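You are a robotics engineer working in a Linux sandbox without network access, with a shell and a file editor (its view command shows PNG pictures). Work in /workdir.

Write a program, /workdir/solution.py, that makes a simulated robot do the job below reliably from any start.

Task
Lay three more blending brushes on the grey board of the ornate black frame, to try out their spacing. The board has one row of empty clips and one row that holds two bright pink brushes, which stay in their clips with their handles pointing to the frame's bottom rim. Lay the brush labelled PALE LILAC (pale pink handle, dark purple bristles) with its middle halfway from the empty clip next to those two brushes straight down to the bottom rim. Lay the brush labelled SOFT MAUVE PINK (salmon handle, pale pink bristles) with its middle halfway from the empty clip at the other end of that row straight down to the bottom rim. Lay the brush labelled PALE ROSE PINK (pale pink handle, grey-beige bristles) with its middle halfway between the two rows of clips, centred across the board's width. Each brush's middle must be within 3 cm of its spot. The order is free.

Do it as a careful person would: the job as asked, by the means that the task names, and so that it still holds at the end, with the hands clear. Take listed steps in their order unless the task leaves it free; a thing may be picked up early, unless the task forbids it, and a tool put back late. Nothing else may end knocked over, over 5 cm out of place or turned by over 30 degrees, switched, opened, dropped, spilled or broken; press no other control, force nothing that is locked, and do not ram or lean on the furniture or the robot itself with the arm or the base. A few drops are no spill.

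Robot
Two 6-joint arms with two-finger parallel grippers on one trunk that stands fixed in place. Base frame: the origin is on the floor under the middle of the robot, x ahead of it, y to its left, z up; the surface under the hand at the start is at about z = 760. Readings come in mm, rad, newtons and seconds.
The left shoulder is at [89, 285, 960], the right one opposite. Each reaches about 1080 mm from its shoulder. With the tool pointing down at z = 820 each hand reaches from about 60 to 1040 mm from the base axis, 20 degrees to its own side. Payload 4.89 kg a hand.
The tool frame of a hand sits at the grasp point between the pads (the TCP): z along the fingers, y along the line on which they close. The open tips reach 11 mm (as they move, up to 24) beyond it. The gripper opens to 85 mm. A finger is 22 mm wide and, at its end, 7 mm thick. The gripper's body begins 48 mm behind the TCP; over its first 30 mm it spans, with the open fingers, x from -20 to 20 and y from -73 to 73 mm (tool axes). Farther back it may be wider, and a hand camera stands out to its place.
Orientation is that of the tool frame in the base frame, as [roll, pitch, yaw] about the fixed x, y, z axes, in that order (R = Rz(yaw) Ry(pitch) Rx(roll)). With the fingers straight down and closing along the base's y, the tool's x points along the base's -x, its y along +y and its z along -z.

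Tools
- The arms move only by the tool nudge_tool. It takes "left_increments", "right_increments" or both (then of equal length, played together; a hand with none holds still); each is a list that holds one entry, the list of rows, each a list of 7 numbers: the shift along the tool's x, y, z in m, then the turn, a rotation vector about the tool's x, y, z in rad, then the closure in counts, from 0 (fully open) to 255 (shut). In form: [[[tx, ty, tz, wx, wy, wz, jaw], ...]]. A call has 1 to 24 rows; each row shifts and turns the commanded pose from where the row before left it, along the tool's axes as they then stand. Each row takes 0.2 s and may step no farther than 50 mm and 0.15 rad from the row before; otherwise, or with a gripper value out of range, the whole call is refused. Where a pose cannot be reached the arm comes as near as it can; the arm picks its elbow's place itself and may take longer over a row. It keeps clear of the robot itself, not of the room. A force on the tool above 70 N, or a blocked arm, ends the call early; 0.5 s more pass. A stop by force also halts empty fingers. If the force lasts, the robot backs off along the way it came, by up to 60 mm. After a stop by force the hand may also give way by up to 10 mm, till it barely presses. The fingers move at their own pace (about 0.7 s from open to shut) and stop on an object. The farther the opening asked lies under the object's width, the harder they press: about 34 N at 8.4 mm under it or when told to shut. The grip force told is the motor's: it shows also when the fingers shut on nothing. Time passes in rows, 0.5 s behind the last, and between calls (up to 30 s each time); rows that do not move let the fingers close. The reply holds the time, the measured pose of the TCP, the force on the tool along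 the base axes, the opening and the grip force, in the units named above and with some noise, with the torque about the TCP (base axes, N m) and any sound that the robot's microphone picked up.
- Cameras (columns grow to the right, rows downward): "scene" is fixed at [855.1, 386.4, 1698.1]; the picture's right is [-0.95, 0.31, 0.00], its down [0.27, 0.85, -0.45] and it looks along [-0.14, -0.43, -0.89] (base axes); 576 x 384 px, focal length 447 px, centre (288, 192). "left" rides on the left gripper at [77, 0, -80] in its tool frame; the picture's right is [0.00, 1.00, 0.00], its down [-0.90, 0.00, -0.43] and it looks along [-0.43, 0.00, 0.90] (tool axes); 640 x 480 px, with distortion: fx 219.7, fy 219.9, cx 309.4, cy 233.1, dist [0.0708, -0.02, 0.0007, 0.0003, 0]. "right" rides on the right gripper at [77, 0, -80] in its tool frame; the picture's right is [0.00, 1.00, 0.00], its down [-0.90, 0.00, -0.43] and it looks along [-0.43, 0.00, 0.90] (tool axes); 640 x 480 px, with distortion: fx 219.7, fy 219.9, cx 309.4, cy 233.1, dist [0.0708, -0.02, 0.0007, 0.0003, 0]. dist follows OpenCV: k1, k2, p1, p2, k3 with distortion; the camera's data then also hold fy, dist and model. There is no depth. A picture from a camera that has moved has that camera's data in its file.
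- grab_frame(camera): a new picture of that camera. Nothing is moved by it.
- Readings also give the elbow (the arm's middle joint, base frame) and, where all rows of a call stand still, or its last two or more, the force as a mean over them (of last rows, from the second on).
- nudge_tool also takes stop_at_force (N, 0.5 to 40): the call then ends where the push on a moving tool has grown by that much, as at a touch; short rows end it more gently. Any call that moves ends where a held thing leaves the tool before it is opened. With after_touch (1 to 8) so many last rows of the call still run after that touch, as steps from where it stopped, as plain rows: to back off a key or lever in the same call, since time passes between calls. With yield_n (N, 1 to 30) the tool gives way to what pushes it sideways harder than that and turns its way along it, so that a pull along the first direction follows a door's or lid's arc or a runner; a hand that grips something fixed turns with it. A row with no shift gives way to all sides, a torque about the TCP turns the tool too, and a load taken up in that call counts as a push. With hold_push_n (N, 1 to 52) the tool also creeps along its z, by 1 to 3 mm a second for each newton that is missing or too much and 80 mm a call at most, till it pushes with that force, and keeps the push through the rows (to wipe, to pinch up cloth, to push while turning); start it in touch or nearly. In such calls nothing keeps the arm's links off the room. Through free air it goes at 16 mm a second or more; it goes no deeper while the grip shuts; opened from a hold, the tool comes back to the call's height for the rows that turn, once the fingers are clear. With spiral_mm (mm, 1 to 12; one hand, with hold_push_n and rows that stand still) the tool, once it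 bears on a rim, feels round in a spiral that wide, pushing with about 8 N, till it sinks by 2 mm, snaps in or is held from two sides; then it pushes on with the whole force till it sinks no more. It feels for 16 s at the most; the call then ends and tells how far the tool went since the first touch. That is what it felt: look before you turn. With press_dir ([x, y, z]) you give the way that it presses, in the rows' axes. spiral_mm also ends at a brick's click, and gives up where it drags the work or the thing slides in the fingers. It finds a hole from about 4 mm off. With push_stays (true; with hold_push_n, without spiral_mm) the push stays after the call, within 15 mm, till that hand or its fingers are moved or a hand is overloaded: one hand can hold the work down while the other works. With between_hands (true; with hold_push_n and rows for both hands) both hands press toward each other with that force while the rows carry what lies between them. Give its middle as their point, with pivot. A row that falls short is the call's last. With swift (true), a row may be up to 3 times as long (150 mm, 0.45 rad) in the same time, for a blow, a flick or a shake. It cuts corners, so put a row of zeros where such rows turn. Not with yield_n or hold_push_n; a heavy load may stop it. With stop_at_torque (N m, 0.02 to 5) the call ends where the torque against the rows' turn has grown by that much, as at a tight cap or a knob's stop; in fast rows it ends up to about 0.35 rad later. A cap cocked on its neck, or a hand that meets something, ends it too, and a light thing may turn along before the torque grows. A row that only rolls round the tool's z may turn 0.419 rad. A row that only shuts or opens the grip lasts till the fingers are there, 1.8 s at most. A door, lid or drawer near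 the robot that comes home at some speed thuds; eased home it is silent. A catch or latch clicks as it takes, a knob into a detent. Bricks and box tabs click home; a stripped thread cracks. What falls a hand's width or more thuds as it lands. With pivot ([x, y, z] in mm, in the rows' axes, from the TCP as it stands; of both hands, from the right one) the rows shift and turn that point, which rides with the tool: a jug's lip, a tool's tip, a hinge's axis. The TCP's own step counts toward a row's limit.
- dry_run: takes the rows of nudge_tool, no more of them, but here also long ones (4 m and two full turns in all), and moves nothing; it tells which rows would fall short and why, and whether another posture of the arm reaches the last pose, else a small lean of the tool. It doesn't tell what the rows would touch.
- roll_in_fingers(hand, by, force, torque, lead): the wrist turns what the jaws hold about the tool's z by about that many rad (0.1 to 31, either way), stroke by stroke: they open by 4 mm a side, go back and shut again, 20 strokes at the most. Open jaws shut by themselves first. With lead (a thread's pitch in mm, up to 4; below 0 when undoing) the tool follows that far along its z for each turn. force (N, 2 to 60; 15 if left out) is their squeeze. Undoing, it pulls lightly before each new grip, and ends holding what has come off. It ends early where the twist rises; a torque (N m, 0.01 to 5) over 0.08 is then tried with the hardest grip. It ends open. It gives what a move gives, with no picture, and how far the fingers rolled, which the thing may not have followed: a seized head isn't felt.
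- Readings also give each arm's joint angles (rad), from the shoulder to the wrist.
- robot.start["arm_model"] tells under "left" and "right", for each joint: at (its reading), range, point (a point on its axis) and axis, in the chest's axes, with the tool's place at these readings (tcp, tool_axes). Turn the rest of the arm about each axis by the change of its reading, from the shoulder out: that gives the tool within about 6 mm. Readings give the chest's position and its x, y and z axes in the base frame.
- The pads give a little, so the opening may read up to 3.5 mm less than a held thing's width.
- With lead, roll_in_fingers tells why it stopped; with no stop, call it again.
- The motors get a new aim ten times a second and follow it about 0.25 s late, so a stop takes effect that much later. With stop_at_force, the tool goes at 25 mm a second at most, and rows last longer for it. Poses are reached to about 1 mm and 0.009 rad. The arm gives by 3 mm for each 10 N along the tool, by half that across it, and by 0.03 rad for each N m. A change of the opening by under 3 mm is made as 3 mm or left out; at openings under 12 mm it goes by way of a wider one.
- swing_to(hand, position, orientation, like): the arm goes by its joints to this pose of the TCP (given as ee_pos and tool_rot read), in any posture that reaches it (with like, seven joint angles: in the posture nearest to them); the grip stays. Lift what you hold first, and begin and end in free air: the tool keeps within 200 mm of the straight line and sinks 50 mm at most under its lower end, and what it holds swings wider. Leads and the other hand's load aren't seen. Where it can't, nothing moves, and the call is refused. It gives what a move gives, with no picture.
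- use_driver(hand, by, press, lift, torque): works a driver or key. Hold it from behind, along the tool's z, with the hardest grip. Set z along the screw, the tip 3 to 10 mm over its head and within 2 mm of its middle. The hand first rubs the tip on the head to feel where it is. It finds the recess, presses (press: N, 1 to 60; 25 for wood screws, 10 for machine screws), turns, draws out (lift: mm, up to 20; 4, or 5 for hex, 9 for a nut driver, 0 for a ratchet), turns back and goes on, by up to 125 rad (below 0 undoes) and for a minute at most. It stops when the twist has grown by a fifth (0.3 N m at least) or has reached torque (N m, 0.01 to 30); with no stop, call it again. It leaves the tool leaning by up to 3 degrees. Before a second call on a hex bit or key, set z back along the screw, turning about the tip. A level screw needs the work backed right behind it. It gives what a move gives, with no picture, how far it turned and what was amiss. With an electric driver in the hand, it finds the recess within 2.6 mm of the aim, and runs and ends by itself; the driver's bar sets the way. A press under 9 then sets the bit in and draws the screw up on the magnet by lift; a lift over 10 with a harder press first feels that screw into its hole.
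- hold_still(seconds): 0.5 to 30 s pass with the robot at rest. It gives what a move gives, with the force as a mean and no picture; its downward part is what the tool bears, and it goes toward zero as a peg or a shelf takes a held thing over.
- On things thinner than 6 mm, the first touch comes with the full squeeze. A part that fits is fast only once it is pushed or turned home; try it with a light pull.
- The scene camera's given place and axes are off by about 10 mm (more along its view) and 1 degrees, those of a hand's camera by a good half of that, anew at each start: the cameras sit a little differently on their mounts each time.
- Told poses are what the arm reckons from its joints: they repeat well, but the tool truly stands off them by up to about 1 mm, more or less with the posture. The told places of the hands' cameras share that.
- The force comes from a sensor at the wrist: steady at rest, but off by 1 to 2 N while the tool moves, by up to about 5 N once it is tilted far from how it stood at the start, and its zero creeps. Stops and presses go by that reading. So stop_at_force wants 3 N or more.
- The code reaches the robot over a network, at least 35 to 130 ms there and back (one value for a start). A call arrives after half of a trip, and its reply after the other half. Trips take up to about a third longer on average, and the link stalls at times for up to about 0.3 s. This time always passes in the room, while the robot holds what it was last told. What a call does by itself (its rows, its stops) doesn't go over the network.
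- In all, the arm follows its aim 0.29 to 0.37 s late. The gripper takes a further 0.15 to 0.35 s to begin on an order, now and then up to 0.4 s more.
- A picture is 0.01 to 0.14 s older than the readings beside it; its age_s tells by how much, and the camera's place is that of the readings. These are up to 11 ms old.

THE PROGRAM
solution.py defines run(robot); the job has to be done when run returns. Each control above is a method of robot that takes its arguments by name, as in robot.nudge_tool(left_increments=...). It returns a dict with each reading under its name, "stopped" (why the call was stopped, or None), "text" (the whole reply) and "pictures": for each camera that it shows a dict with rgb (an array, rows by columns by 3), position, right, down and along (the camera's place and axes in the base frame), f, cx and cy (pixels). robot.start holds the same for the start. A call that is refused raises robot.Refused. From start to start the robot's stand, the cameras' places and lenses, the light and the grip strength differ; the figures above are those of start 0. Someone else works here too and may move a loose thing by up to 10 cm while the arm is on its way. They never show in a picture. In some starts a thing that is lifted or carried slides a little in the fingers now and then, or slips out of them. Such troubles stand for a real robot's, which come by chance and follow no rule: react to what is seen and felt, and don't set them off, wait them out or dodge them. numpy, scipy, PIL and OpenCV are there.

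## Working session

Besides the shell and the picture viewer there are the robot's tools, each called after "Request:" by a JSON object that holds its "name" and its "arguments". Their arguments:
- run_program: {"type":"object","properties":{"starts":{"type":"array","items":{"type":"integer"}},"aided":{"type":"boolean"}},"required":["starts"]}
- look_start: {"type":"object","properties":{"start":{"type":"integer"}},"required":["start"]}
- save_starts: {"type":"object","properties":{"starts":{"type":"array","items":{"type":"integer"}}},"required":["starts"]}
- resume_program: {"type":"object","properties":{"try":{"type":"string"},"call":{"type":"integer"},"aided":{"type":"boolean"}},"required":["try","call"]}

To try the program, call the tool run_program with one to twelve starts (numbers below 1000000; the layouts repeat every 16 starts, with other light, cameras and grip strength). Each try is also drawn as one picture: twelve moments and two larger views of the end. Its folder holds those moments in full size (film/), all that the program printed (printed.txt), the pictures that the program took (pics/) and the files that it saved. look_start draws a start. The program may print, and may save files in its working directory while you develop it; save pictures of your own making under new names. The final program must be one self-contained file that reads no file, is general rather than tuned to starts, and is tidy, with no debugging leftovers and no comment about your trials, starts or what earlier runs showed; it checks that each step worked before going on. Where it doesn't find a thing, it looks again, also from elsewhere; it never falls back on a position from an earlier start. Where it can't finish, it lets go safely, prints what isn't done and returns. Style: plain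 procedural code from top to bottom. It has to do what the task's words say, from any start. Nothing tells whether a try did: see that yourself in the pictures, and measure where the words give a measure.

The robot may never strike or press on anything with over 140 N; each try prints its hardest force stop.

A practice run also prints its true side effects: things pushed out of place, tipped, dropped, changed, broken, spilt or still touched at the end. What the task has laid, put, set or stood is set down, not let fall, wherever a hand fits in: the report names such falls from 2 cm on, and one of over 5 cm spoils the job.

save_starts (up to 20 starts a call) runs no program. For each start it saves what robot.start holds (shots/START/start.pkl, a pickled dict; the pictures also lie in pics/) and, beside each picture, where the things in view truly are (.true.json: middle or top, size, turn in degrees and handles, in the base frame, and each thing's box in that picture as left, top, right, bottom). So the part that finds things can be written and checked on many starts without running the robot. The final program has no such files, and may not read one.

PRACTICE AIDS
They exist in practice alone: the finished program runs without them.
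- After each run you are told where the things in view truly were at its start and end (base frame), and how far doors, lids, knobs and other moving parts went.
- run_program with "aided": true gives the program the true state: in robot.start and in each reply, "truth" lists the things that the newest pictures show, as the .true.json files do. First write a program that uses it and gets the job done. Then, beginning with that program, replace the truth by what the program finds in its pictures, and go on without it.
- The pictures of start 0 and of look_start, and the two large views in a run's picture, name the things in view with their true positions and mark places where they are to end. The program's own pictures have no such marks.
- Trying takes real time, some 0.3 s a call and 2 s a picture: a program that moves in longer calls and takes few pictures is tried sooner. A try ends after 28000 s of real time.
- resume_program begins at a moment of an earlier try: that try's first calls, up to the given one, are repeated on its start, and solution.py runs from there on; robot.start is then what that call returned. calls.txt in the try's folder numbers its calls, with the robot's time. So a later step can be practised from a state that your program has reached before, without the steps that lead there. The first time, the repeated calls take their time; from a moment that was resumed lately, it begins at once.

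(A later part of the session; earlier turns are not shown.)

Request:
{"name": "run_program", "arguments": {"starts": [21,22,23,24,25,26], "aided": false}}

```text
start 21: the program ran to its end; ended at 202 s after 140 calls; force stops 0; side effects: none; picture: runs/012_start21/film.png
truly, at the start (base frame, mm): blending brush middle [775.0, -279.0, 772.0], turned 9.0 degrees; fourth lower clip space top [796.0, -82.0, 769.0], turned -90.0 degrees; blending brush middle [816.0, 176.0, 772.0], turned -11.0 degrees; board middle top [945.0, -60.0, 769.0], turned -90.0 degrees; blending brush middle [828.0, 219.0, 772.0], turned 8.0 degrees; lower board space top [795.0, -20.0, 769.0], turned -90.0 degrees; blank card middle [750.0, 415.0, 760.0], turned -86.0 degrees; blending brush middle [821.0, 292.0, 772.0], turned -1.0 degrees; blending brush middle [824.0, 255.0, 772.0], turned -1.0 degrees; blending brush middle [787.0, -310.0, 772.0], turned -5.0 degrees; blending brush middle [778.0, -344.0, 772.0], turned -1.0 degrees; blending brush middle [776.0, -373.0, 772.0], turned 1.0 degrees; blending brush middle [779.0, -403.0, 772.0], turned 5.0 degrees; blending brush middle [822.0, -155.0, 781.0], turned -1.0 degrees; blending brush middle [772.0, -429.0, 772.0], turned 4.0 degrees; sixth lower clip tongue middle [854.0, -158.0, 776.0], turned to -0.0 degrees (shut 0.0, open 28.0)
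truly, at the end (base frame, mm): blending brush middle [821.0, -81.0, 781.0], turned 19.0 degrees; fourth lower clip space top [797.0, -83.0, 769.0], turned -90.0 degrees; blending brush middle [931.0, -61.0, 781.0], turned -37.0 degrees; board middle top [946.0, -61.0, 769.0], turned -90.0 degrees; blending brush middle [820.0, 28.0, 781.0], turned -19.0 degrees; lower board space top [796.0, -21.0, 769.0], turned -90.0 degrees; label strip middle [642.0, -537.0, 760.0], its own corners [[645.0, -501.0, 761.0], [630.0, -572.0, 761.0], [639.0, -574.0, 761.0], [654.0, -502.0, 761.0]], 100% lying open; label strip middle [674.0, -552.0, 761.0], its own corners [[665.0, -518.0, 762.0], [674.0, -587.0, 762.0], [683.0, -586.0, 762.0], [674.0, -517.0, 762.0]], 100% lying open; blank card middle [750.0, 415.0, 760.0], turned -86.0 degrees; label strip middle [702.0, -541.0, 761.0], its own corners [[703.0, -506.0, 762.0], [692.0, -575.0, 763.0], [701.0, -576.0, 763.0], [712.0, -507.0, 762.0]], 100% lying open; blending brush middle [772.0, -429.0, 772.0], turned 4.0 degrees; blending brush middle [779.0, -403.0, 772.0], turned 5.0 degrees; blending brush middle [776.0, -373.0, 772.0], turned 1.0 degrees; label strip middle [730.0, -563.0, 760.0], its own corners [[716.0, -528.0, 761.0], [735.0, -601.0, 761.0], [743.0, -598.0, 761.0], [725.0, -526.0, 761.0]], 100% lying open; blending brush middle [778.0, -344.0, 772.0], turned -1.0 degrees; blank card middle [740.0, 565.0, 760.0], turned -97.0 degrees
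truly, parts that move: sixth lower clip tongue turns from 0 (shut) to 28 (open) degrees: -0 at the start, -0 to -0 on the way, -0 at the end; first lower clip tongue turns from 0 (shut) to 28 (open) degrees: -0 at the start, -0 to -0 on the way, -0 at the end; second lower clip tongue turns from 0 (shut) to 28 (open) degrees: -0 at the start, -0 to -0 on the way, -0 at the end; third lower clip tongue turns from 0 (shut) to 28 (open) degrees: -0 at the start, -0 to -0 on the way, -0 at the end; loose clip tongue turns from 0 (shut) to 28 (open) degrees: -0 at the start, -0 to -0 on the way, -0 at the end; first upper clip tongue turns from 0 (shut) to 28 (open) degrees: -0 at the start, -0 to -0 on the way, -0 at the end; second upper clip tongue turns from 0 (shut) to 28 (open) degrees: -0 at the start, -0 to -0 on the way, -0 at the end; fourth lower clip tongue turns from 0 (shut) to 28 (open) degrees: -0 at the start, -0 to -0 on the way, -0 at the end
PALE ROSE PINK lies flat on the board, 1 mm from its spot.
SOFT MAUVE PINK lies flat on the board, 19 mm from its spot.
PALE LILAC lies flat on the board, 19 mm from its spot.

start 22: the program ran to its end; ended at 210 s after 140 calls; force stops 0; side effects: none; picture: runs/012_start22/film.png
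truly, at the start (base frame, mm): blending brush middle [775.0, -229.0, 772.0], turned 9.0 degrees; fourth lower clip space top [796.0, -32.0, 769.0], turned -90.0 degrees; blending brush middle [816.0, 226.0, 772.0], turned -11.0 degrees; board middle top [945.0, -10.0, 769.0], turned -90.0 degrees; blending brush middle [828.0, 269.0, 772.0], turned 8.0 degrees; lower board space top [795.0, 30.0, 769.0], turned -90.0 degrees; blank card middle [750.0, 465.0, 760.0], turned -86.0 degrees; blending brush middle [821.0, 342.0, 772.0], turned -1.0 degrees; blending brush middle [824.0, 305.0, 772.0], turned -1.0 degrees; blending brush middle [778.0, -294.0, 772.0], turned -1.0 degrees; blending brush middle [787.0, -260.0, 772.0], turned -5.0 degrees; blending brush middle [776.0, -323.0, 772.0], turned 1.0 degrees; blending brush middle [779.0, -353.0, 772.0], turned 5.0 degrees; blending brush middle [772.0, -379.0, 772.0], turned 4.0 degrees; label strip middle [642.0, -487.0, 760.0], its own corners [[645.0, -451.0, 761.0], [630.0, -522.0, 761.0], [639.0, -524.0, 761.0], [654.0, -452.0, 761.0]], 100% lying open; blending brush middle [794.0, -403.0, 772.0], turned 7.0 degrees
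truly, at the end (base frame, mm): blending brush middle [821.0, -31.0, 781.0], turned 19.0 degrees; fourth lower clip space top [796.0, -32.0, 769.0], turned -90.0 degrees; blending brush middle [931.0, -10.0, 781.0], turned -35.0 degrees; board middle top [945.0, -10.0, 769.0], turned -90.0 degrees; blending brush middle [819.0, 80.0, 781.0], turned -19.0 degrees; lower board space top [795.0, 30.0, 769.0], turned -90.0 degrees; label strip middle [642.0, -487.0, 760.0], its own corners [[645.0, -451.0, 761.0], [630.0, -522.0, 761.0], [639.0, -524.0, 761.0], [654.0, -452.0, 761.0]], 100% lying open; label strip middle [674.0, -502.0, 761.0], its own corners [[665.0, -468.0, 762.0], [674.0, -537.0, 762.0], [683.0, -536.0, 762.0], [674.0, -467.0, 762.0]], 100% lying open; label strip middle [702.0, -491.0, 761.0], its own corners [[703.0, -456.0, 762.0], [692.0, -525.0, 763.0], [701.0, -526.0, 763.0], [712.0, -457.0, 762.0]], 100% lying open; blank card middle [750.0, 465.0, 760.0], turned -86.0 degrees; label strip middle [730.0, -513.0, 760.0], its own corners [[716.0, -478.0, 761.0], [735.0, -551.0, 761.0], [743.0, -548.0, 761.0], [725.0, -476.0, 761.0]], 100% lying open; blending brush middle [772.0, -379.0, 772.0], turned 4.0 degrees; label strip middle [762.0, -506.0, 761.0], its own corners [[741.0, -475.0, 761.0], [775.0, -542.0, 761.0], [783.0, -537.0, 761.0], [749.0, -471.0, 761.0]], 100% lying open; blending brush middle [779.0, -353.0, 772.0], turned 5.0 degrees; blending brush middle [776.0, -323.0, 772.0], turned 1.0 degrees; blending brush middle [794.0, -403.0, 772.0], turned 7.0 degrees
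truly, parts that move: loose clip tongue turns from 0 (shut) to 28 (open) degrees: -0 at the start, -0 to -0 on the way, -0 at the end; first lower clip tongue turns from 0 (shut) to 28 (open) degrees: -0 at the start, -0 to -0 on the way, -0 at the end; second lower clip tongue turns from 0 (shut) to 28 (open) degrees: -0 at the start, -0 to -0 on the way, -0 at the end; third lower clip tongue turns from 0 (shut) to 28 (open) degrees: -0 at the start, -0 to -0 on the way, -0 at the end; first upper clip tongue turns from 0 (shut) to 28 (open) degrees: -0 at the start, -0 to -0 on the way, -0 at the end; second upper clip tongue turns from 0 (shut) to 28 (open) degrees: -0 at the start, -0 to -0 on the way, -0 at the end; fourth lower clip tongue turns from 0 (shut) to 28 (open) degrees: -0 at the start, -0 to -0 on the way, -0 at the end; fifth lower clip tongue turns from 0 (shut) to 28 (open) degrees: -0 at the start, -0 to -0 on the way, -0 at the end
PALE ROSE PINK lies flat on the board, 1 mm from its spot.
SOFT MAUVE PINK lies flat on the board, 18 mm from its spot.
PALE LILAC lies flat on the board, 19 mm from its spot.

start 23: the program ran to its end; ended at 212 s after 140 calls; force stops 0; side effects: none; picture: runs/012_start23/film.png
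truly, at the start (base frame, mm): blending brush middle [825.0, -229.0, 772.0], turned 9.0 degrees; fourth lower clip space top [846.0, -32.0, 769.0], turned -90.0 degrees; blending brush middle [866.0, 226.0, 772.0], turned -11.0 degrees; board middle top [995.0, -10.0, 769.0], turned -90.0 degrees; blending brush middle [878.0, 269.0, 772.0], turned 8.0 degrees; lower board space top [845.0, 30.0, 769.0], turned -90.0 degrees; blending brush middle [826.0, -323.0, 772.0], turned 1.0 degrees; blending brush middle [828.0, -294.0, 772.0], turned -1.0 degrees; blending brush middle [829.0, -353.0, 772.0], turned 5.0 degrees; blending brush middle [822.0, -379.0, 772.0], turned 4.0 degrees; blending brush middle [837.0, -260.0, 772.0], turned -5.0 degrees; label strip middle [692.0, -487.0, 760.0], its own corners [[695.0, -451.0, 761.0], [680.0, -522.0, 761.0], [689.0, -524.0, 761.0], [704.0, -452.0, 761.0]], 100% lying open; blending brush middle [844.0, -403.0, 772.0], turned 7.0 degrees; label strip middle [752.0, -491.0, 761.0], its own corners [[753.0, -456.0, 762.0], [742.0, -525.0, 763.0], [751.0, -526.0, 763.0], [762.0, -457.0, 762.0]], 100% lying open; label strip middle [724.0, -502.0, 761.0], its own corners [[715.0, -468.0, 762.0], [724.0, -537.0, 762.0], [733.0, -536.0, 762.0], [724.0, -467.0, 762.0]], 100% lying open; label strip middle [780.0, -513.0, 760.0], its own corners [[766.0, -478.0, 761.0], [785.0, -551.0, 761.0], [793.0, -548.0, 761.0], [775.0, -476.0, 761.0]], 100% lying open
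truly, at the end (base frame, mm): blending brush middle [869.0, -30.0, 781.0], turned 17.0 degrees; fourth lower clip space top [846.0, -32.0, 769.0], turned -90.0 degrees; blending brush middle [981.0, -10.0, 781.0], turned -33.0 degrees; board middle top [995.0, -10.0, 769.0], turned -90.0 degrees; blending brush middle [870.0, 77.0, 781.0], turned -20.0 degrees; lower board space top [845.0, 30.0, 769.0], turned -90.0 degrees; label strip middle [692.0, -487.0, 760.0], its own corners [[695.0, -451.0, 761.0], [680.0, -522.0, 761.0], [689.0, -524.0, 761.0], [704.0, -452.0, 761.0]], 100% lying open; label strip middle [724.0, -502.0, 761.0], its own corners [[715.0, -468.0, 762.0], [724.0, -537.0, 762.0], [733.0, -536.0, 762.0], [724.0, -467.0, 762.0]], 100% lying open; label strip middle [752.0, -491.0, 761.0], its own corners [[753.0, -456.0, 762.0], [742.0, -525.0, 763.0], [751.0, -526.0, 763.0], [762.0, -457.0, 762.0]], 100% lying open; blank card middle [800.0, 465.0, 760.0], turned -86.0 degrees; label strip middle [780.0, -513.0, 760.0], its own corners [[766.0, -478.0, 761.0], [785.0, -551.0, 761.0], [793.0, -548.0, 761.0], [775.0, -476.0, 761.0]], 100% lying open; label strip middle [812.0, -506.0, 761.0], its own corners [[791.0, -475.0, 761.0], [825.0, -542.0, 761.0], [833.0, -538.0, 761.0], [799.0, -471.0, 761.0]], 100% lying open; blending brush middle [822.0, -379.0, 772.0], turned 4.0 degrees; loose clip tongue middle [757.0, -617.0, 771.0], turned to -0.0 degrees (shut 0.0, open 28.0); adhesive clip middle [757.0, -618.0, 765.0], turned -78.0 degrees; blending brush middle [829.0, -353.0, 772.0], turned 5.0 degrees
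truly, parts that move: loose clip tongue turns from 0 (shut) to 28 (open) degrees: -0 at the start, -0 to -0 on the way, -0 at the end; loose clip tongue turns from 0 (shut) to 28 (open) degrees: -0 at the start, -0 to -0 on the way, -0 at the end; first lower clip tongue turns from 0 (shut) to 28 (open) degrees: -0 at the start, -0 to -0 on the way, -0 at the end; second lower clip tongue turns from 0 (shut) to 28 (open) degrees: -0 at the start, -0 to -0 on the way, -0 at the end; third lower clip tongue turns from 0 (shut) to 28 (open) degrees: -0 at the start, -0 to -0 on the way, -0 at the end; loose clip tongue turns from 0 (shut) to 28 (open) degrees: -0 at the start, -0 to -0 on the way, -0 at the end; first upper clip tongue turns from 0 (shut) to 28 (open) degrees: -0 at the start, -0 to -0 on the way, -0 at the end; fourth lower clip tongue turns from 0 (shut) to 28 (open) degrees: -0 at the start, -0 to -0 on the way, -0 at the end
PALE ROSE PINK lies flat on the board, 1 mm from its spot.
SOFT MAUVE PINK lies flat on the board, 19 mm from its spot.
PALE LILAC lies flat on the board, 18 mm from its spot.

start 24: the program ran to its end; ended at 225 s after 156 calls; force stops 0; side effects: none; picture: runs/012_start24/film.png
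truly, at the start (base frame, mm): blending brush middle [775.0, -279.0, 772.0], turned 9.0 degrees; fourth lower clip space top [796.0, -82.0, 769.0], turned -90.0 degrees; blending brush middle [816.0, 176.0, 772.0], turned -11.0 degrees; board middle top [945.0, -60.0, 769.0], turned -90.0 degrees; blending brush middle [828.0, 219.0, 772.0], turned 8.0 degrees; lower board space top [795.0, -20.0, 769.0], turned -90.0 degrees; blending brush middle [824.0, 255.0, 772.0], turned -1.0 degrees; blending brush middle [821.0, 292.0, 772.0], turned -1.0 degrees; blank card middle [750.0, 415.0, 760.0], turned -86.0 degrees; first lower clip tongue middle [854.0, 34.0, 776.0], turned to -0.0 degrees (shut 0.0, open 28.0); backing paper middle [957.0, 234.0, 761.0], its own corners [[946.0, 243.0, 763.0], [945.0, 227.0, 763.0], [969.0, 225.0, 761.0], [970.0, 240.0, 761.0]], 100% lying open; backing paper middle [959.0, 259.0, 761.0], its own corners [[952.0, 271.0, 762.0], [944.0, 258.0, 762.0], [965.0, 246.0, 762.0], [973.0, 259.0, 762.0]], 100% lying open; second lower clip tongue middle [855.0, -6.0, 776.0], turned to -0.0 degrees (shut 0.0, open 28.0); label strip middle [642.0, -537.0, 760.0], its own corners [[645.0, -501.0, 761.0], [630.0, -572.0, 761.0], [639.0, -574.0, 761.0], [654.0, -502.0, 761.0]], 100% lying open; backing paper middle [982.0, 240.0, 761.0], its own corners [[970.0, 233.0, 761.0], [983.0, 226.0, 761.0], [994.0, 247.0, 764.0], [981.0, 254.0, 764.0]], 100% lying open; backing paper middle [993.0, 218.0, 760.0], its own corners [[989.0, 231.0, 761.0], [979.0, 219.0, 761.0], [998.0, 204.0, 761.0], [1008.0, 216.0, 761.0]], 100% lying open
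truly, at the end (base frame, mm): blending brush middle [820.0, -78.0, 781.0], turned 17.0 degrees; fourth lower clip space top [796.0, -80.0, 769.0], turned -90.0 degrees; blending brush middle [929.0, -58.0, 781.0], turned -35.0 degrees; board middle top [945.0, -59.0, 769.0], turned -90.0 degrees; blending brush middle [819.0, 30.0, 781.0], turned -19.0 degrees; lower board space top [795.0, -18.0, 769.0], turned -90.0 degrees; label strip middle [642.0, -537.0, 760.0], its own corners [[645.0, -501.0, 761.0], [630.0, -572.0, 761.0], [639.0, -574.0, 761.0], [654.0, -502.0, 761.0]], 100% lying open; label strip middle [674.0, -552.0, 761.0], its own corners [[665.0, -518.0, 762.0], [674.0, -587.0, 762.0], [683.0, -586.0, 762.0], [674.0, -517.0, 762.0]], 100% lying open; blank card middle [750.0, 415.0, 760.0], turned -86.0 degrees; label strip middle [702.0, -541.0, 761.0], its own corners [[703.0, -506.0, 762.0], [692.0, -575.0, 763.0], [701.0, -576.0, 763.0], [712.0, -507.0, 762.0]], 100% lying open; blending brush middle [772.0, -429.0, 772.0], turned 4.0 degrees; label strip middle [730.0, -563.0, 760.0], its own corners [[716.0, -528.0, 761.0], [735.0, -601.0, 761.0], [743.0, -598.0, 761.0], [725.0, -526.0, 761.0]], 100% lying open; blending brush middle [779.0, -403.0, 772.0], turned 5.0 degrees; blending brush middle [776.0, -373.0, 772.0], turned 1.0 degrees; blending brush middle [778.0, -344.0, 772.0], turned -1.0 degrees; blank card middle [740.0, 565.0, 760.0], turned -97.0 degrees
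truly, parts that move: first lower clip tongue turns from 0 (shut) to 28 (open) degrees: -0 at the start, -0 to -0 on the way, -0 at the end; second lower clip tongue turns from 0 (shut) to 28 (open) degrees: -0 at the start, -0 to -0 on the way, -0 at the end; loose clip tongue turns from 0 (shut) to 28 (open) degrees: -0 at the start, -0 to -0 on the way, -0 at the end; first upper clip tongue turns from 0 (shut) to 28 (open) degrees: -0 at the start, -0 to -0 on the way, -0 at the end; third lower clip tongue turns from 0 (shut) to 28 (open) degrees: -0 at the start, -0 to -0 on the way, -0 at the end; second upper clip tongue turns from 0 (shut) to 28 (open) degrees: -0 at the start, -0 to -0 on the way, -0 at the end; fourth lower clip tongue turns from 0 (shut) to 28 (open) degrees: -0 at the start, -0 to -0 on the way, -0 at the end; third upper clip tongue turns from 0 (shut) to 28 (open) degrees: -0 at the start, -0 to -0 on the way, -0 at the end
PALE ROSE PINK lies flat on the board, 2 mm from its spot.
SOFT MAUVE PINK lies flat on the board, 18 mm from its spot.
PALE LILAC lies flat on the board, 18 mm from its spot.

start 25: the program ran to its end; ended at 259 s after 194 calls; force stops 0; side effects: none; picture: runs/012_start25/film.png
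truly, at the start (base frame, mm): blending brush middle [775.0, -229.0, 772.0], turned 9.0 degrees; fourth lower clip space top [796.0, -32.0, 769.0], turned -90.0 degrees; blending brush middle [816.0, 226.0, 772.0], turned -11.0 degrees; board middle top [945.0, -10.0, 769.0], turned -90.0 degrees; blending brush middle [828.0, 269.0, 772.0], turned 8.0 degrees; lower board space top [795.0, 30.0, 769.0], turned -90.0 degrees; blending brush middle [824.0, 305.0, 772.0], turned -1.0 degrees; blending brush middle [821.0, 342.0, 772.0], turned -1.0 degrees; blank card middle [750.0, 465.0, 760.0], turned -86.0 degrees; blending brush middle [787.0, -260.0, 772.0], turned -5.0 degrees; blending brush middle [778.0, -294.0, 772.0], turned -1.0 degrees; blending brush middle [776.0, -323.0, 772.0], turned 1.0 degrees; blending brush middle [779.0, -353.0, 772.0], turned 5.0 degrees; blending brush middle [822.0, -105.0, 781.0], turned -1.0 degrees; first lower clip tongue middle [854.0, 84.0, 776.0], turned to -0.0 degrees (shut 0.0, open 28.0); blending brush middle [772.0, -379.0, 772.0], turned 4.0 degrees
truly, at the end (base frame, mm): blending brush middle [821.0, -31.0, 781.0], turned 20.0 degrees; fourth lower clip space top [796.0, -33.0, 769.0], turned -90.0 degrees; blending brush middle [930.0, -10.0, 781.0], turned -37.0 degrees; board middle top [945.0, -10.0, 769.0], turned -90.0 degrees; blending brush middle [820.0, 82.0, 781.0], turned -21.0 degrees; lower board space top [795.0, 30.0, 769.0], turned -90.0 degrees; label strip middle [642.0, -487.0, 760.0], its own corners [[645.0, -451.0, 761.0], [630.0, -522.0, 761.0], [639.0, -524.0, 761.0], [654.0, -452.0, 761.0]], 100% lying open; label strip middle [674.0, -502.0, 761.0], its own corners [[665.0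, -468.0, 762.0], [674.0, -537.0, 762.0], [683.0, -536.0, 762.0], [674.0, -467.0, 762.0]], 100% lying open; label strip middle [702.0, -491.0, 761.0], its own corners [[703.0, -456.0, 762.0], [692.0, -525.0, 763.0], [701.0, -526.0, 763.0], [712.0, -457.0, 762.0]], 100% lying open; blank card middle [750.0, 465.0, 760.0], turned -86.0 degrees; label strip middle [730.0, -513.0, 760.0], its own corners [[716.0, -478.0, 761.0], [735.0, -551.0, 761.0], [743.0, -548.0, 761.0], [725.0, -476.0, 761.0]], 100% lying open; label strip middle [762.0, -506.0, 761.0], its own corners [[741.0, -475.0, 761.0], [775.0, -542.0, 761.0], [783.0, -537.0, 761.0], [749.0, -471.0, 761.0]], 100% lying open; blending brush middle [772.0, -379.0, 772.0], turned 4.0 degrees; blending brush middle [779.0, -353.0, 772.0], turned 5.0 degrees; blending brush middle [776.0, -323.0, 772.0], turned 1.0 degrees; loose clip tongue middle [707.0, -617.0, 771.0], turned to -0.0 degrees (shut 0.0, open 28.0)
truly, parts that move: first lower clip tongue turns from 0 (shut) to 28 (open) degrees: -0 at the start, -0 to -0 on the way, -0 at the end; second lower clip tongue turns from 0 (shut) to 28 (open) degrees: -0 at the start, -0 to -0 on the way, -0 at the end; third lower clip tongue turns from 0 (shut) to 28 (open) degrees: -0 at the start, -0 to -0 on the way, -0 at the end; loose clip tongue turns from 0 (shut) to 28 (open) degrees: -0 at the start, -0 to -0 on the way, -0 at the end; first upper clip tongue turns from 0 (shut) to 28 (open) degrees: -0 at the start, -0 to -0 on the way, -0 at the end; second upper clip tongue turns from 0 (shut) to 28 (open) degrees: -0 at the start, -0 to -0 on the way, -0 at the end; fourth lower clip tongue turns from 0 (shut) to 28 (open) degrees: -0 at the start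, -0 to -0 on the way, -0 at the end; fifth lower clip tongue turns from 0 (shut) to 28 (open) degrees: -0 at the start, -0 to -0 on the way, -0 at the end
SOFT MAUVE PINK slipped out of the fingers; looking for it.
PALE LILAC slipped out of the fingers; looking for it.
PALE ROSE PINK lies flat on the board, 1 mm from its spot.
SOFT MAUVE PINK lies flat on the board, 19 mm from its spot.
PALE LILAC lies flat on the board, 20 mm from its spot.

start 26: the program ran to its end; ended at 209 s after 140 calls; force stops 0; side effects: none; picture: runs/012_start26/film.png
truly, at the start (base frame, mm): blending brush middle [825.0, -229.0, 772.0], turned 9.0 degrees; fourth lower clip space top [846.0, -32.0, 769.0], turned -90.0 degrees; blending brush middle [866.0, 226.0, 772.0], turned -11.0 degrees; board middle top [995.0, -10.0, 769.0], turned -90.0 degrees; blending brush middle [878.0, 269.0, 772.0], turned 8.0 degrees; lower board space top [845.0, 30.0, 769.0], turned -90.0 degrees; blank card middle [800.0, 465.0, 760.0], turned -86.0 degrees; blending brush middle [828.0, -294.0, 772.0], turned -1.0 degrees; label strip middle [692.0, -487.0, 760.0], its own corners [[695.0, -451.0, 761.0], [680.0, -522.0, 761.0], [689.0, -524.0, 761.0], [704.0, -452.0, 761.0]], 100% lying open; blending brush middle [826.0, -323.0, 772.0], turned 1.0 degrees; blending brush middle [837.0, -260.0, 772.0], turned -5.0 degrees; blending brush middle [871.0, 342.0, 772.0], turned -1.0 degrees; blending brush middle [829.0, -353.0, 772.0], turned 5.0 degrees; blending brush middle [822.0, -379.0, 772.0], turned 4.0 degrees; blending brush middle [874.0, 305.0, 772.0], turned -1.0 degrees; label strip middle [724.0, -502.0, 761.0], its own corners [[715.0, -468.0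, 762.0], [724.0, -537.0, 762.0], [733.0, -536.0, 762.0], [724.0, -467.0, 762.0]], 100% lying open
truly, at the end (base frame, mm): blending brush middle [871.0, -32.0, 781.0], turned 20.0 degrees; fourth lower clip space top [846.0, -32.0, 769.0], turned -90.0 degrees; blending brush middle [981.0, -9.0, 781.0], turned -36.0 degrees; board middle top [995.0, -10.0, 769.0], turned -90.0 degrees; blending brush middle [871.0, 79.0, 781.0], turned -20.0 degrees; lower board space top [845.0, 30.0, 769.0], turned -90.0 degrees; label strip middle [692.0, -487.0, 760.0], its own corners [[695.0, -451.0, 761.0], [680.0, -522.0, 761.0], [689.0, -524.0, 761.0], [704.0, -452.0, 761.0]], 100% lying open; label strip middle [724.0, -502.0, 761.0], its own corners [[715.0, -468.0, 762.0], [724.0, -537.0, 762.0], [733.0, -536.0, 762.0], [724.0, -467.0, 762.0]], 100% lying open; label strip middle [752.0, -491.0, 761.0], its own corners [[753.0, -456.0, 762.0], [742.0, -525.0, 763.0], [751.0, -526.0, 763.0], [762.0, -457.0, 762.0]], 100% lying open; label strip middle [780.0, -513.0, 760.0], its own corners [[766.0, -478.0, 761.0], [785.0, -551.0, 761.0], [793.0, -548.0, 761.0], [775.0, -476.0, 761.0]], 100% lying open; blank card middle [800.0, 465.0, 760.0], turned -86.0 degrees; label strip middle [812.0, -506.0, 761.0], its own corners [[791.0, -475.0, 761.0], [825.0, -542.0, 761.0], [833.0, -538.0, 761.0], [799.0, -471.0, 761.0]], 100% lying open; blending brush middle [822.0, -379.0, 772.0], turned 4.0 degrees; loose clip tongue middle [730.0, -648.0, 771.0], turned to -0.0 degrees (shut 0.0, open 28.0); blending brush middle [829.0, -353.0, 772.0], turned 5.0 degrees; adhesive clip middle [731.0, -648.0, 765.0], turned -10.0 degrees
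truly, parts that move: loose clip tongue turns from 0 (shut) to 28 (open) degrees: -0 at the start, -0 to -0 on the way, -0 at the end; first lower clip tongue turns from 0 (shut) to 28 (open) degrees: -0 at the start, -0 to -0 on the way, -0 at the end; second lower clip tongue turns from 0 (shut) to 28 (open) degrees: -0 at the start, -0 to -0 on the way, -0 at the end; third lower clip tongue turns from 0 (shut) to 28 (open) degrees: -0 at the start, -0 to -0 on the way, -0 at the end; first upper clip tongue turns from 0 (shut) to 28 (open) degrees: -0 at the start, -0 to -0 on the way, -0 at the end; fourth lower clip tongue turns from 0 (shut) to 28 (open) degrees: -0 at the start, -0 to -0 on the way, -0 at the end; second upper clip tongue turns from 0 (shut) to 28 (open) degrees: -0 at the start, -0 to -0 on the way, -0 at the end; fifth lower clip tongue turns from 0 (shut) to 28 (open) degrees: -0 at the start, -0 to -0 on the way, -0 at the end
PALE ROSE PINK lies flat on the board, 2 mm from its spot.
SOFT MAUVE PINK lies flat on the board, 19 mm from its spot.
PALE LILAC lies flat on the board, 20 mm from its spot.
```

View /workdir/runs/012_start25/film.png

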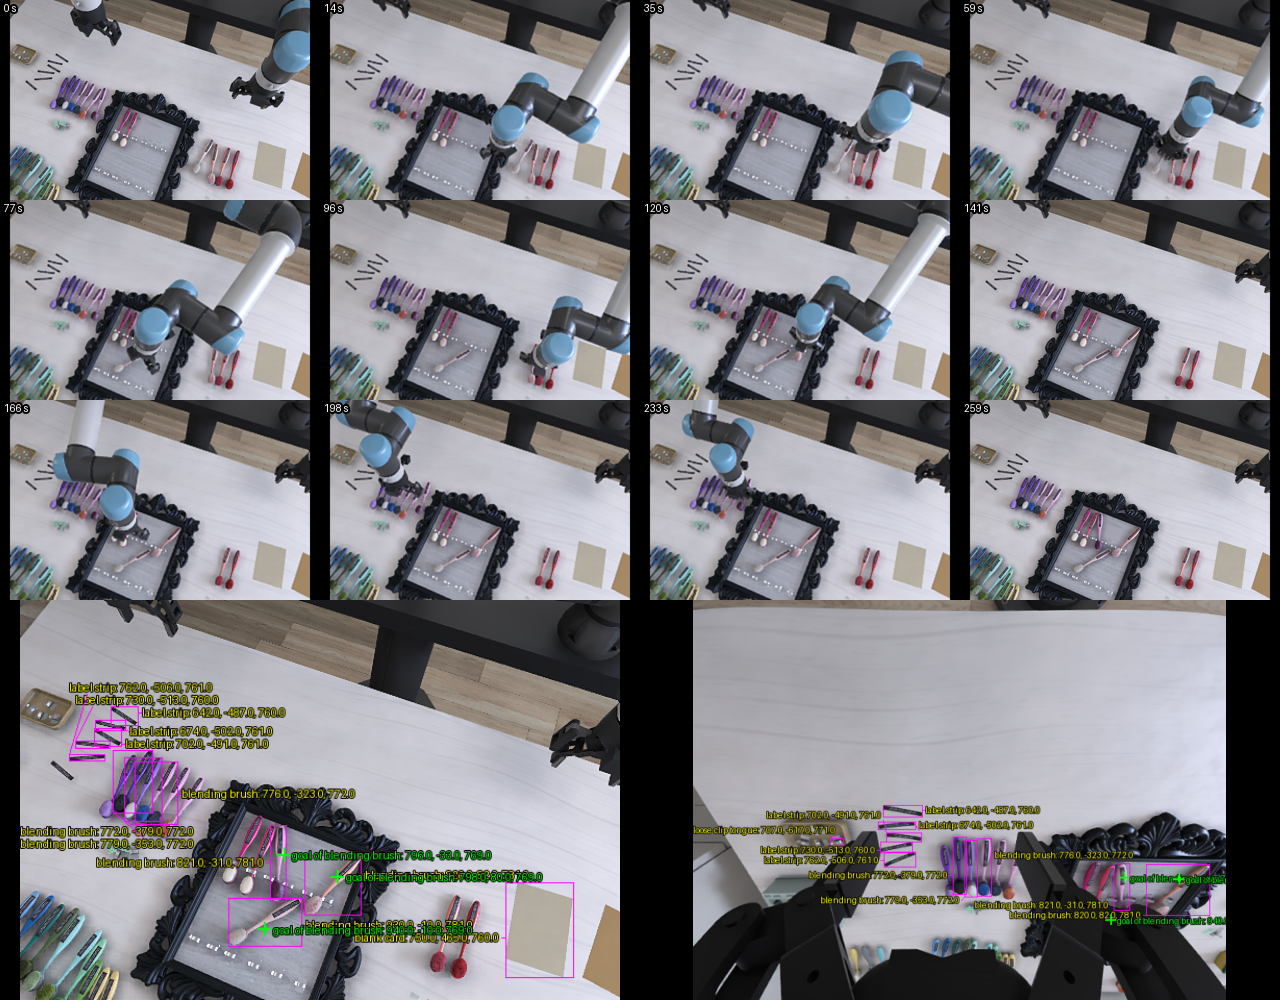

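```bash
cd /workdir; ls runs/012_start25 runs/012_start25/film; ls runs/012_start25/pics | tail -3; cat runs/012_start25/printed.txt
```

```text
runs/012_start25:
calls.txt
film
film.png
pics
printed.txt
solution.py

runs/012_start25/film:
00_0s.png
01_14s.png
02_35s.png
03_59s.png
04_77s.png
05_96s.png
06_120s.png
07_141s.png
08_166s.png
09_198s.png
10_233s.png
11_259s.png
220_right.png
223_right.json
223_right.png
SOFT MAUVE PINK slipped out of the fingers; looking for it.
PALE LILAC slipped out of the fingers; looking for it.
PALE ROSE PINK lies flat on the board, 1 mm from its spot.
SOFT MAUVE PINK lies flat on the board, 19 mm from its spot.
PALE LILAC lies flat on the board, 20 mm from its spot.
```

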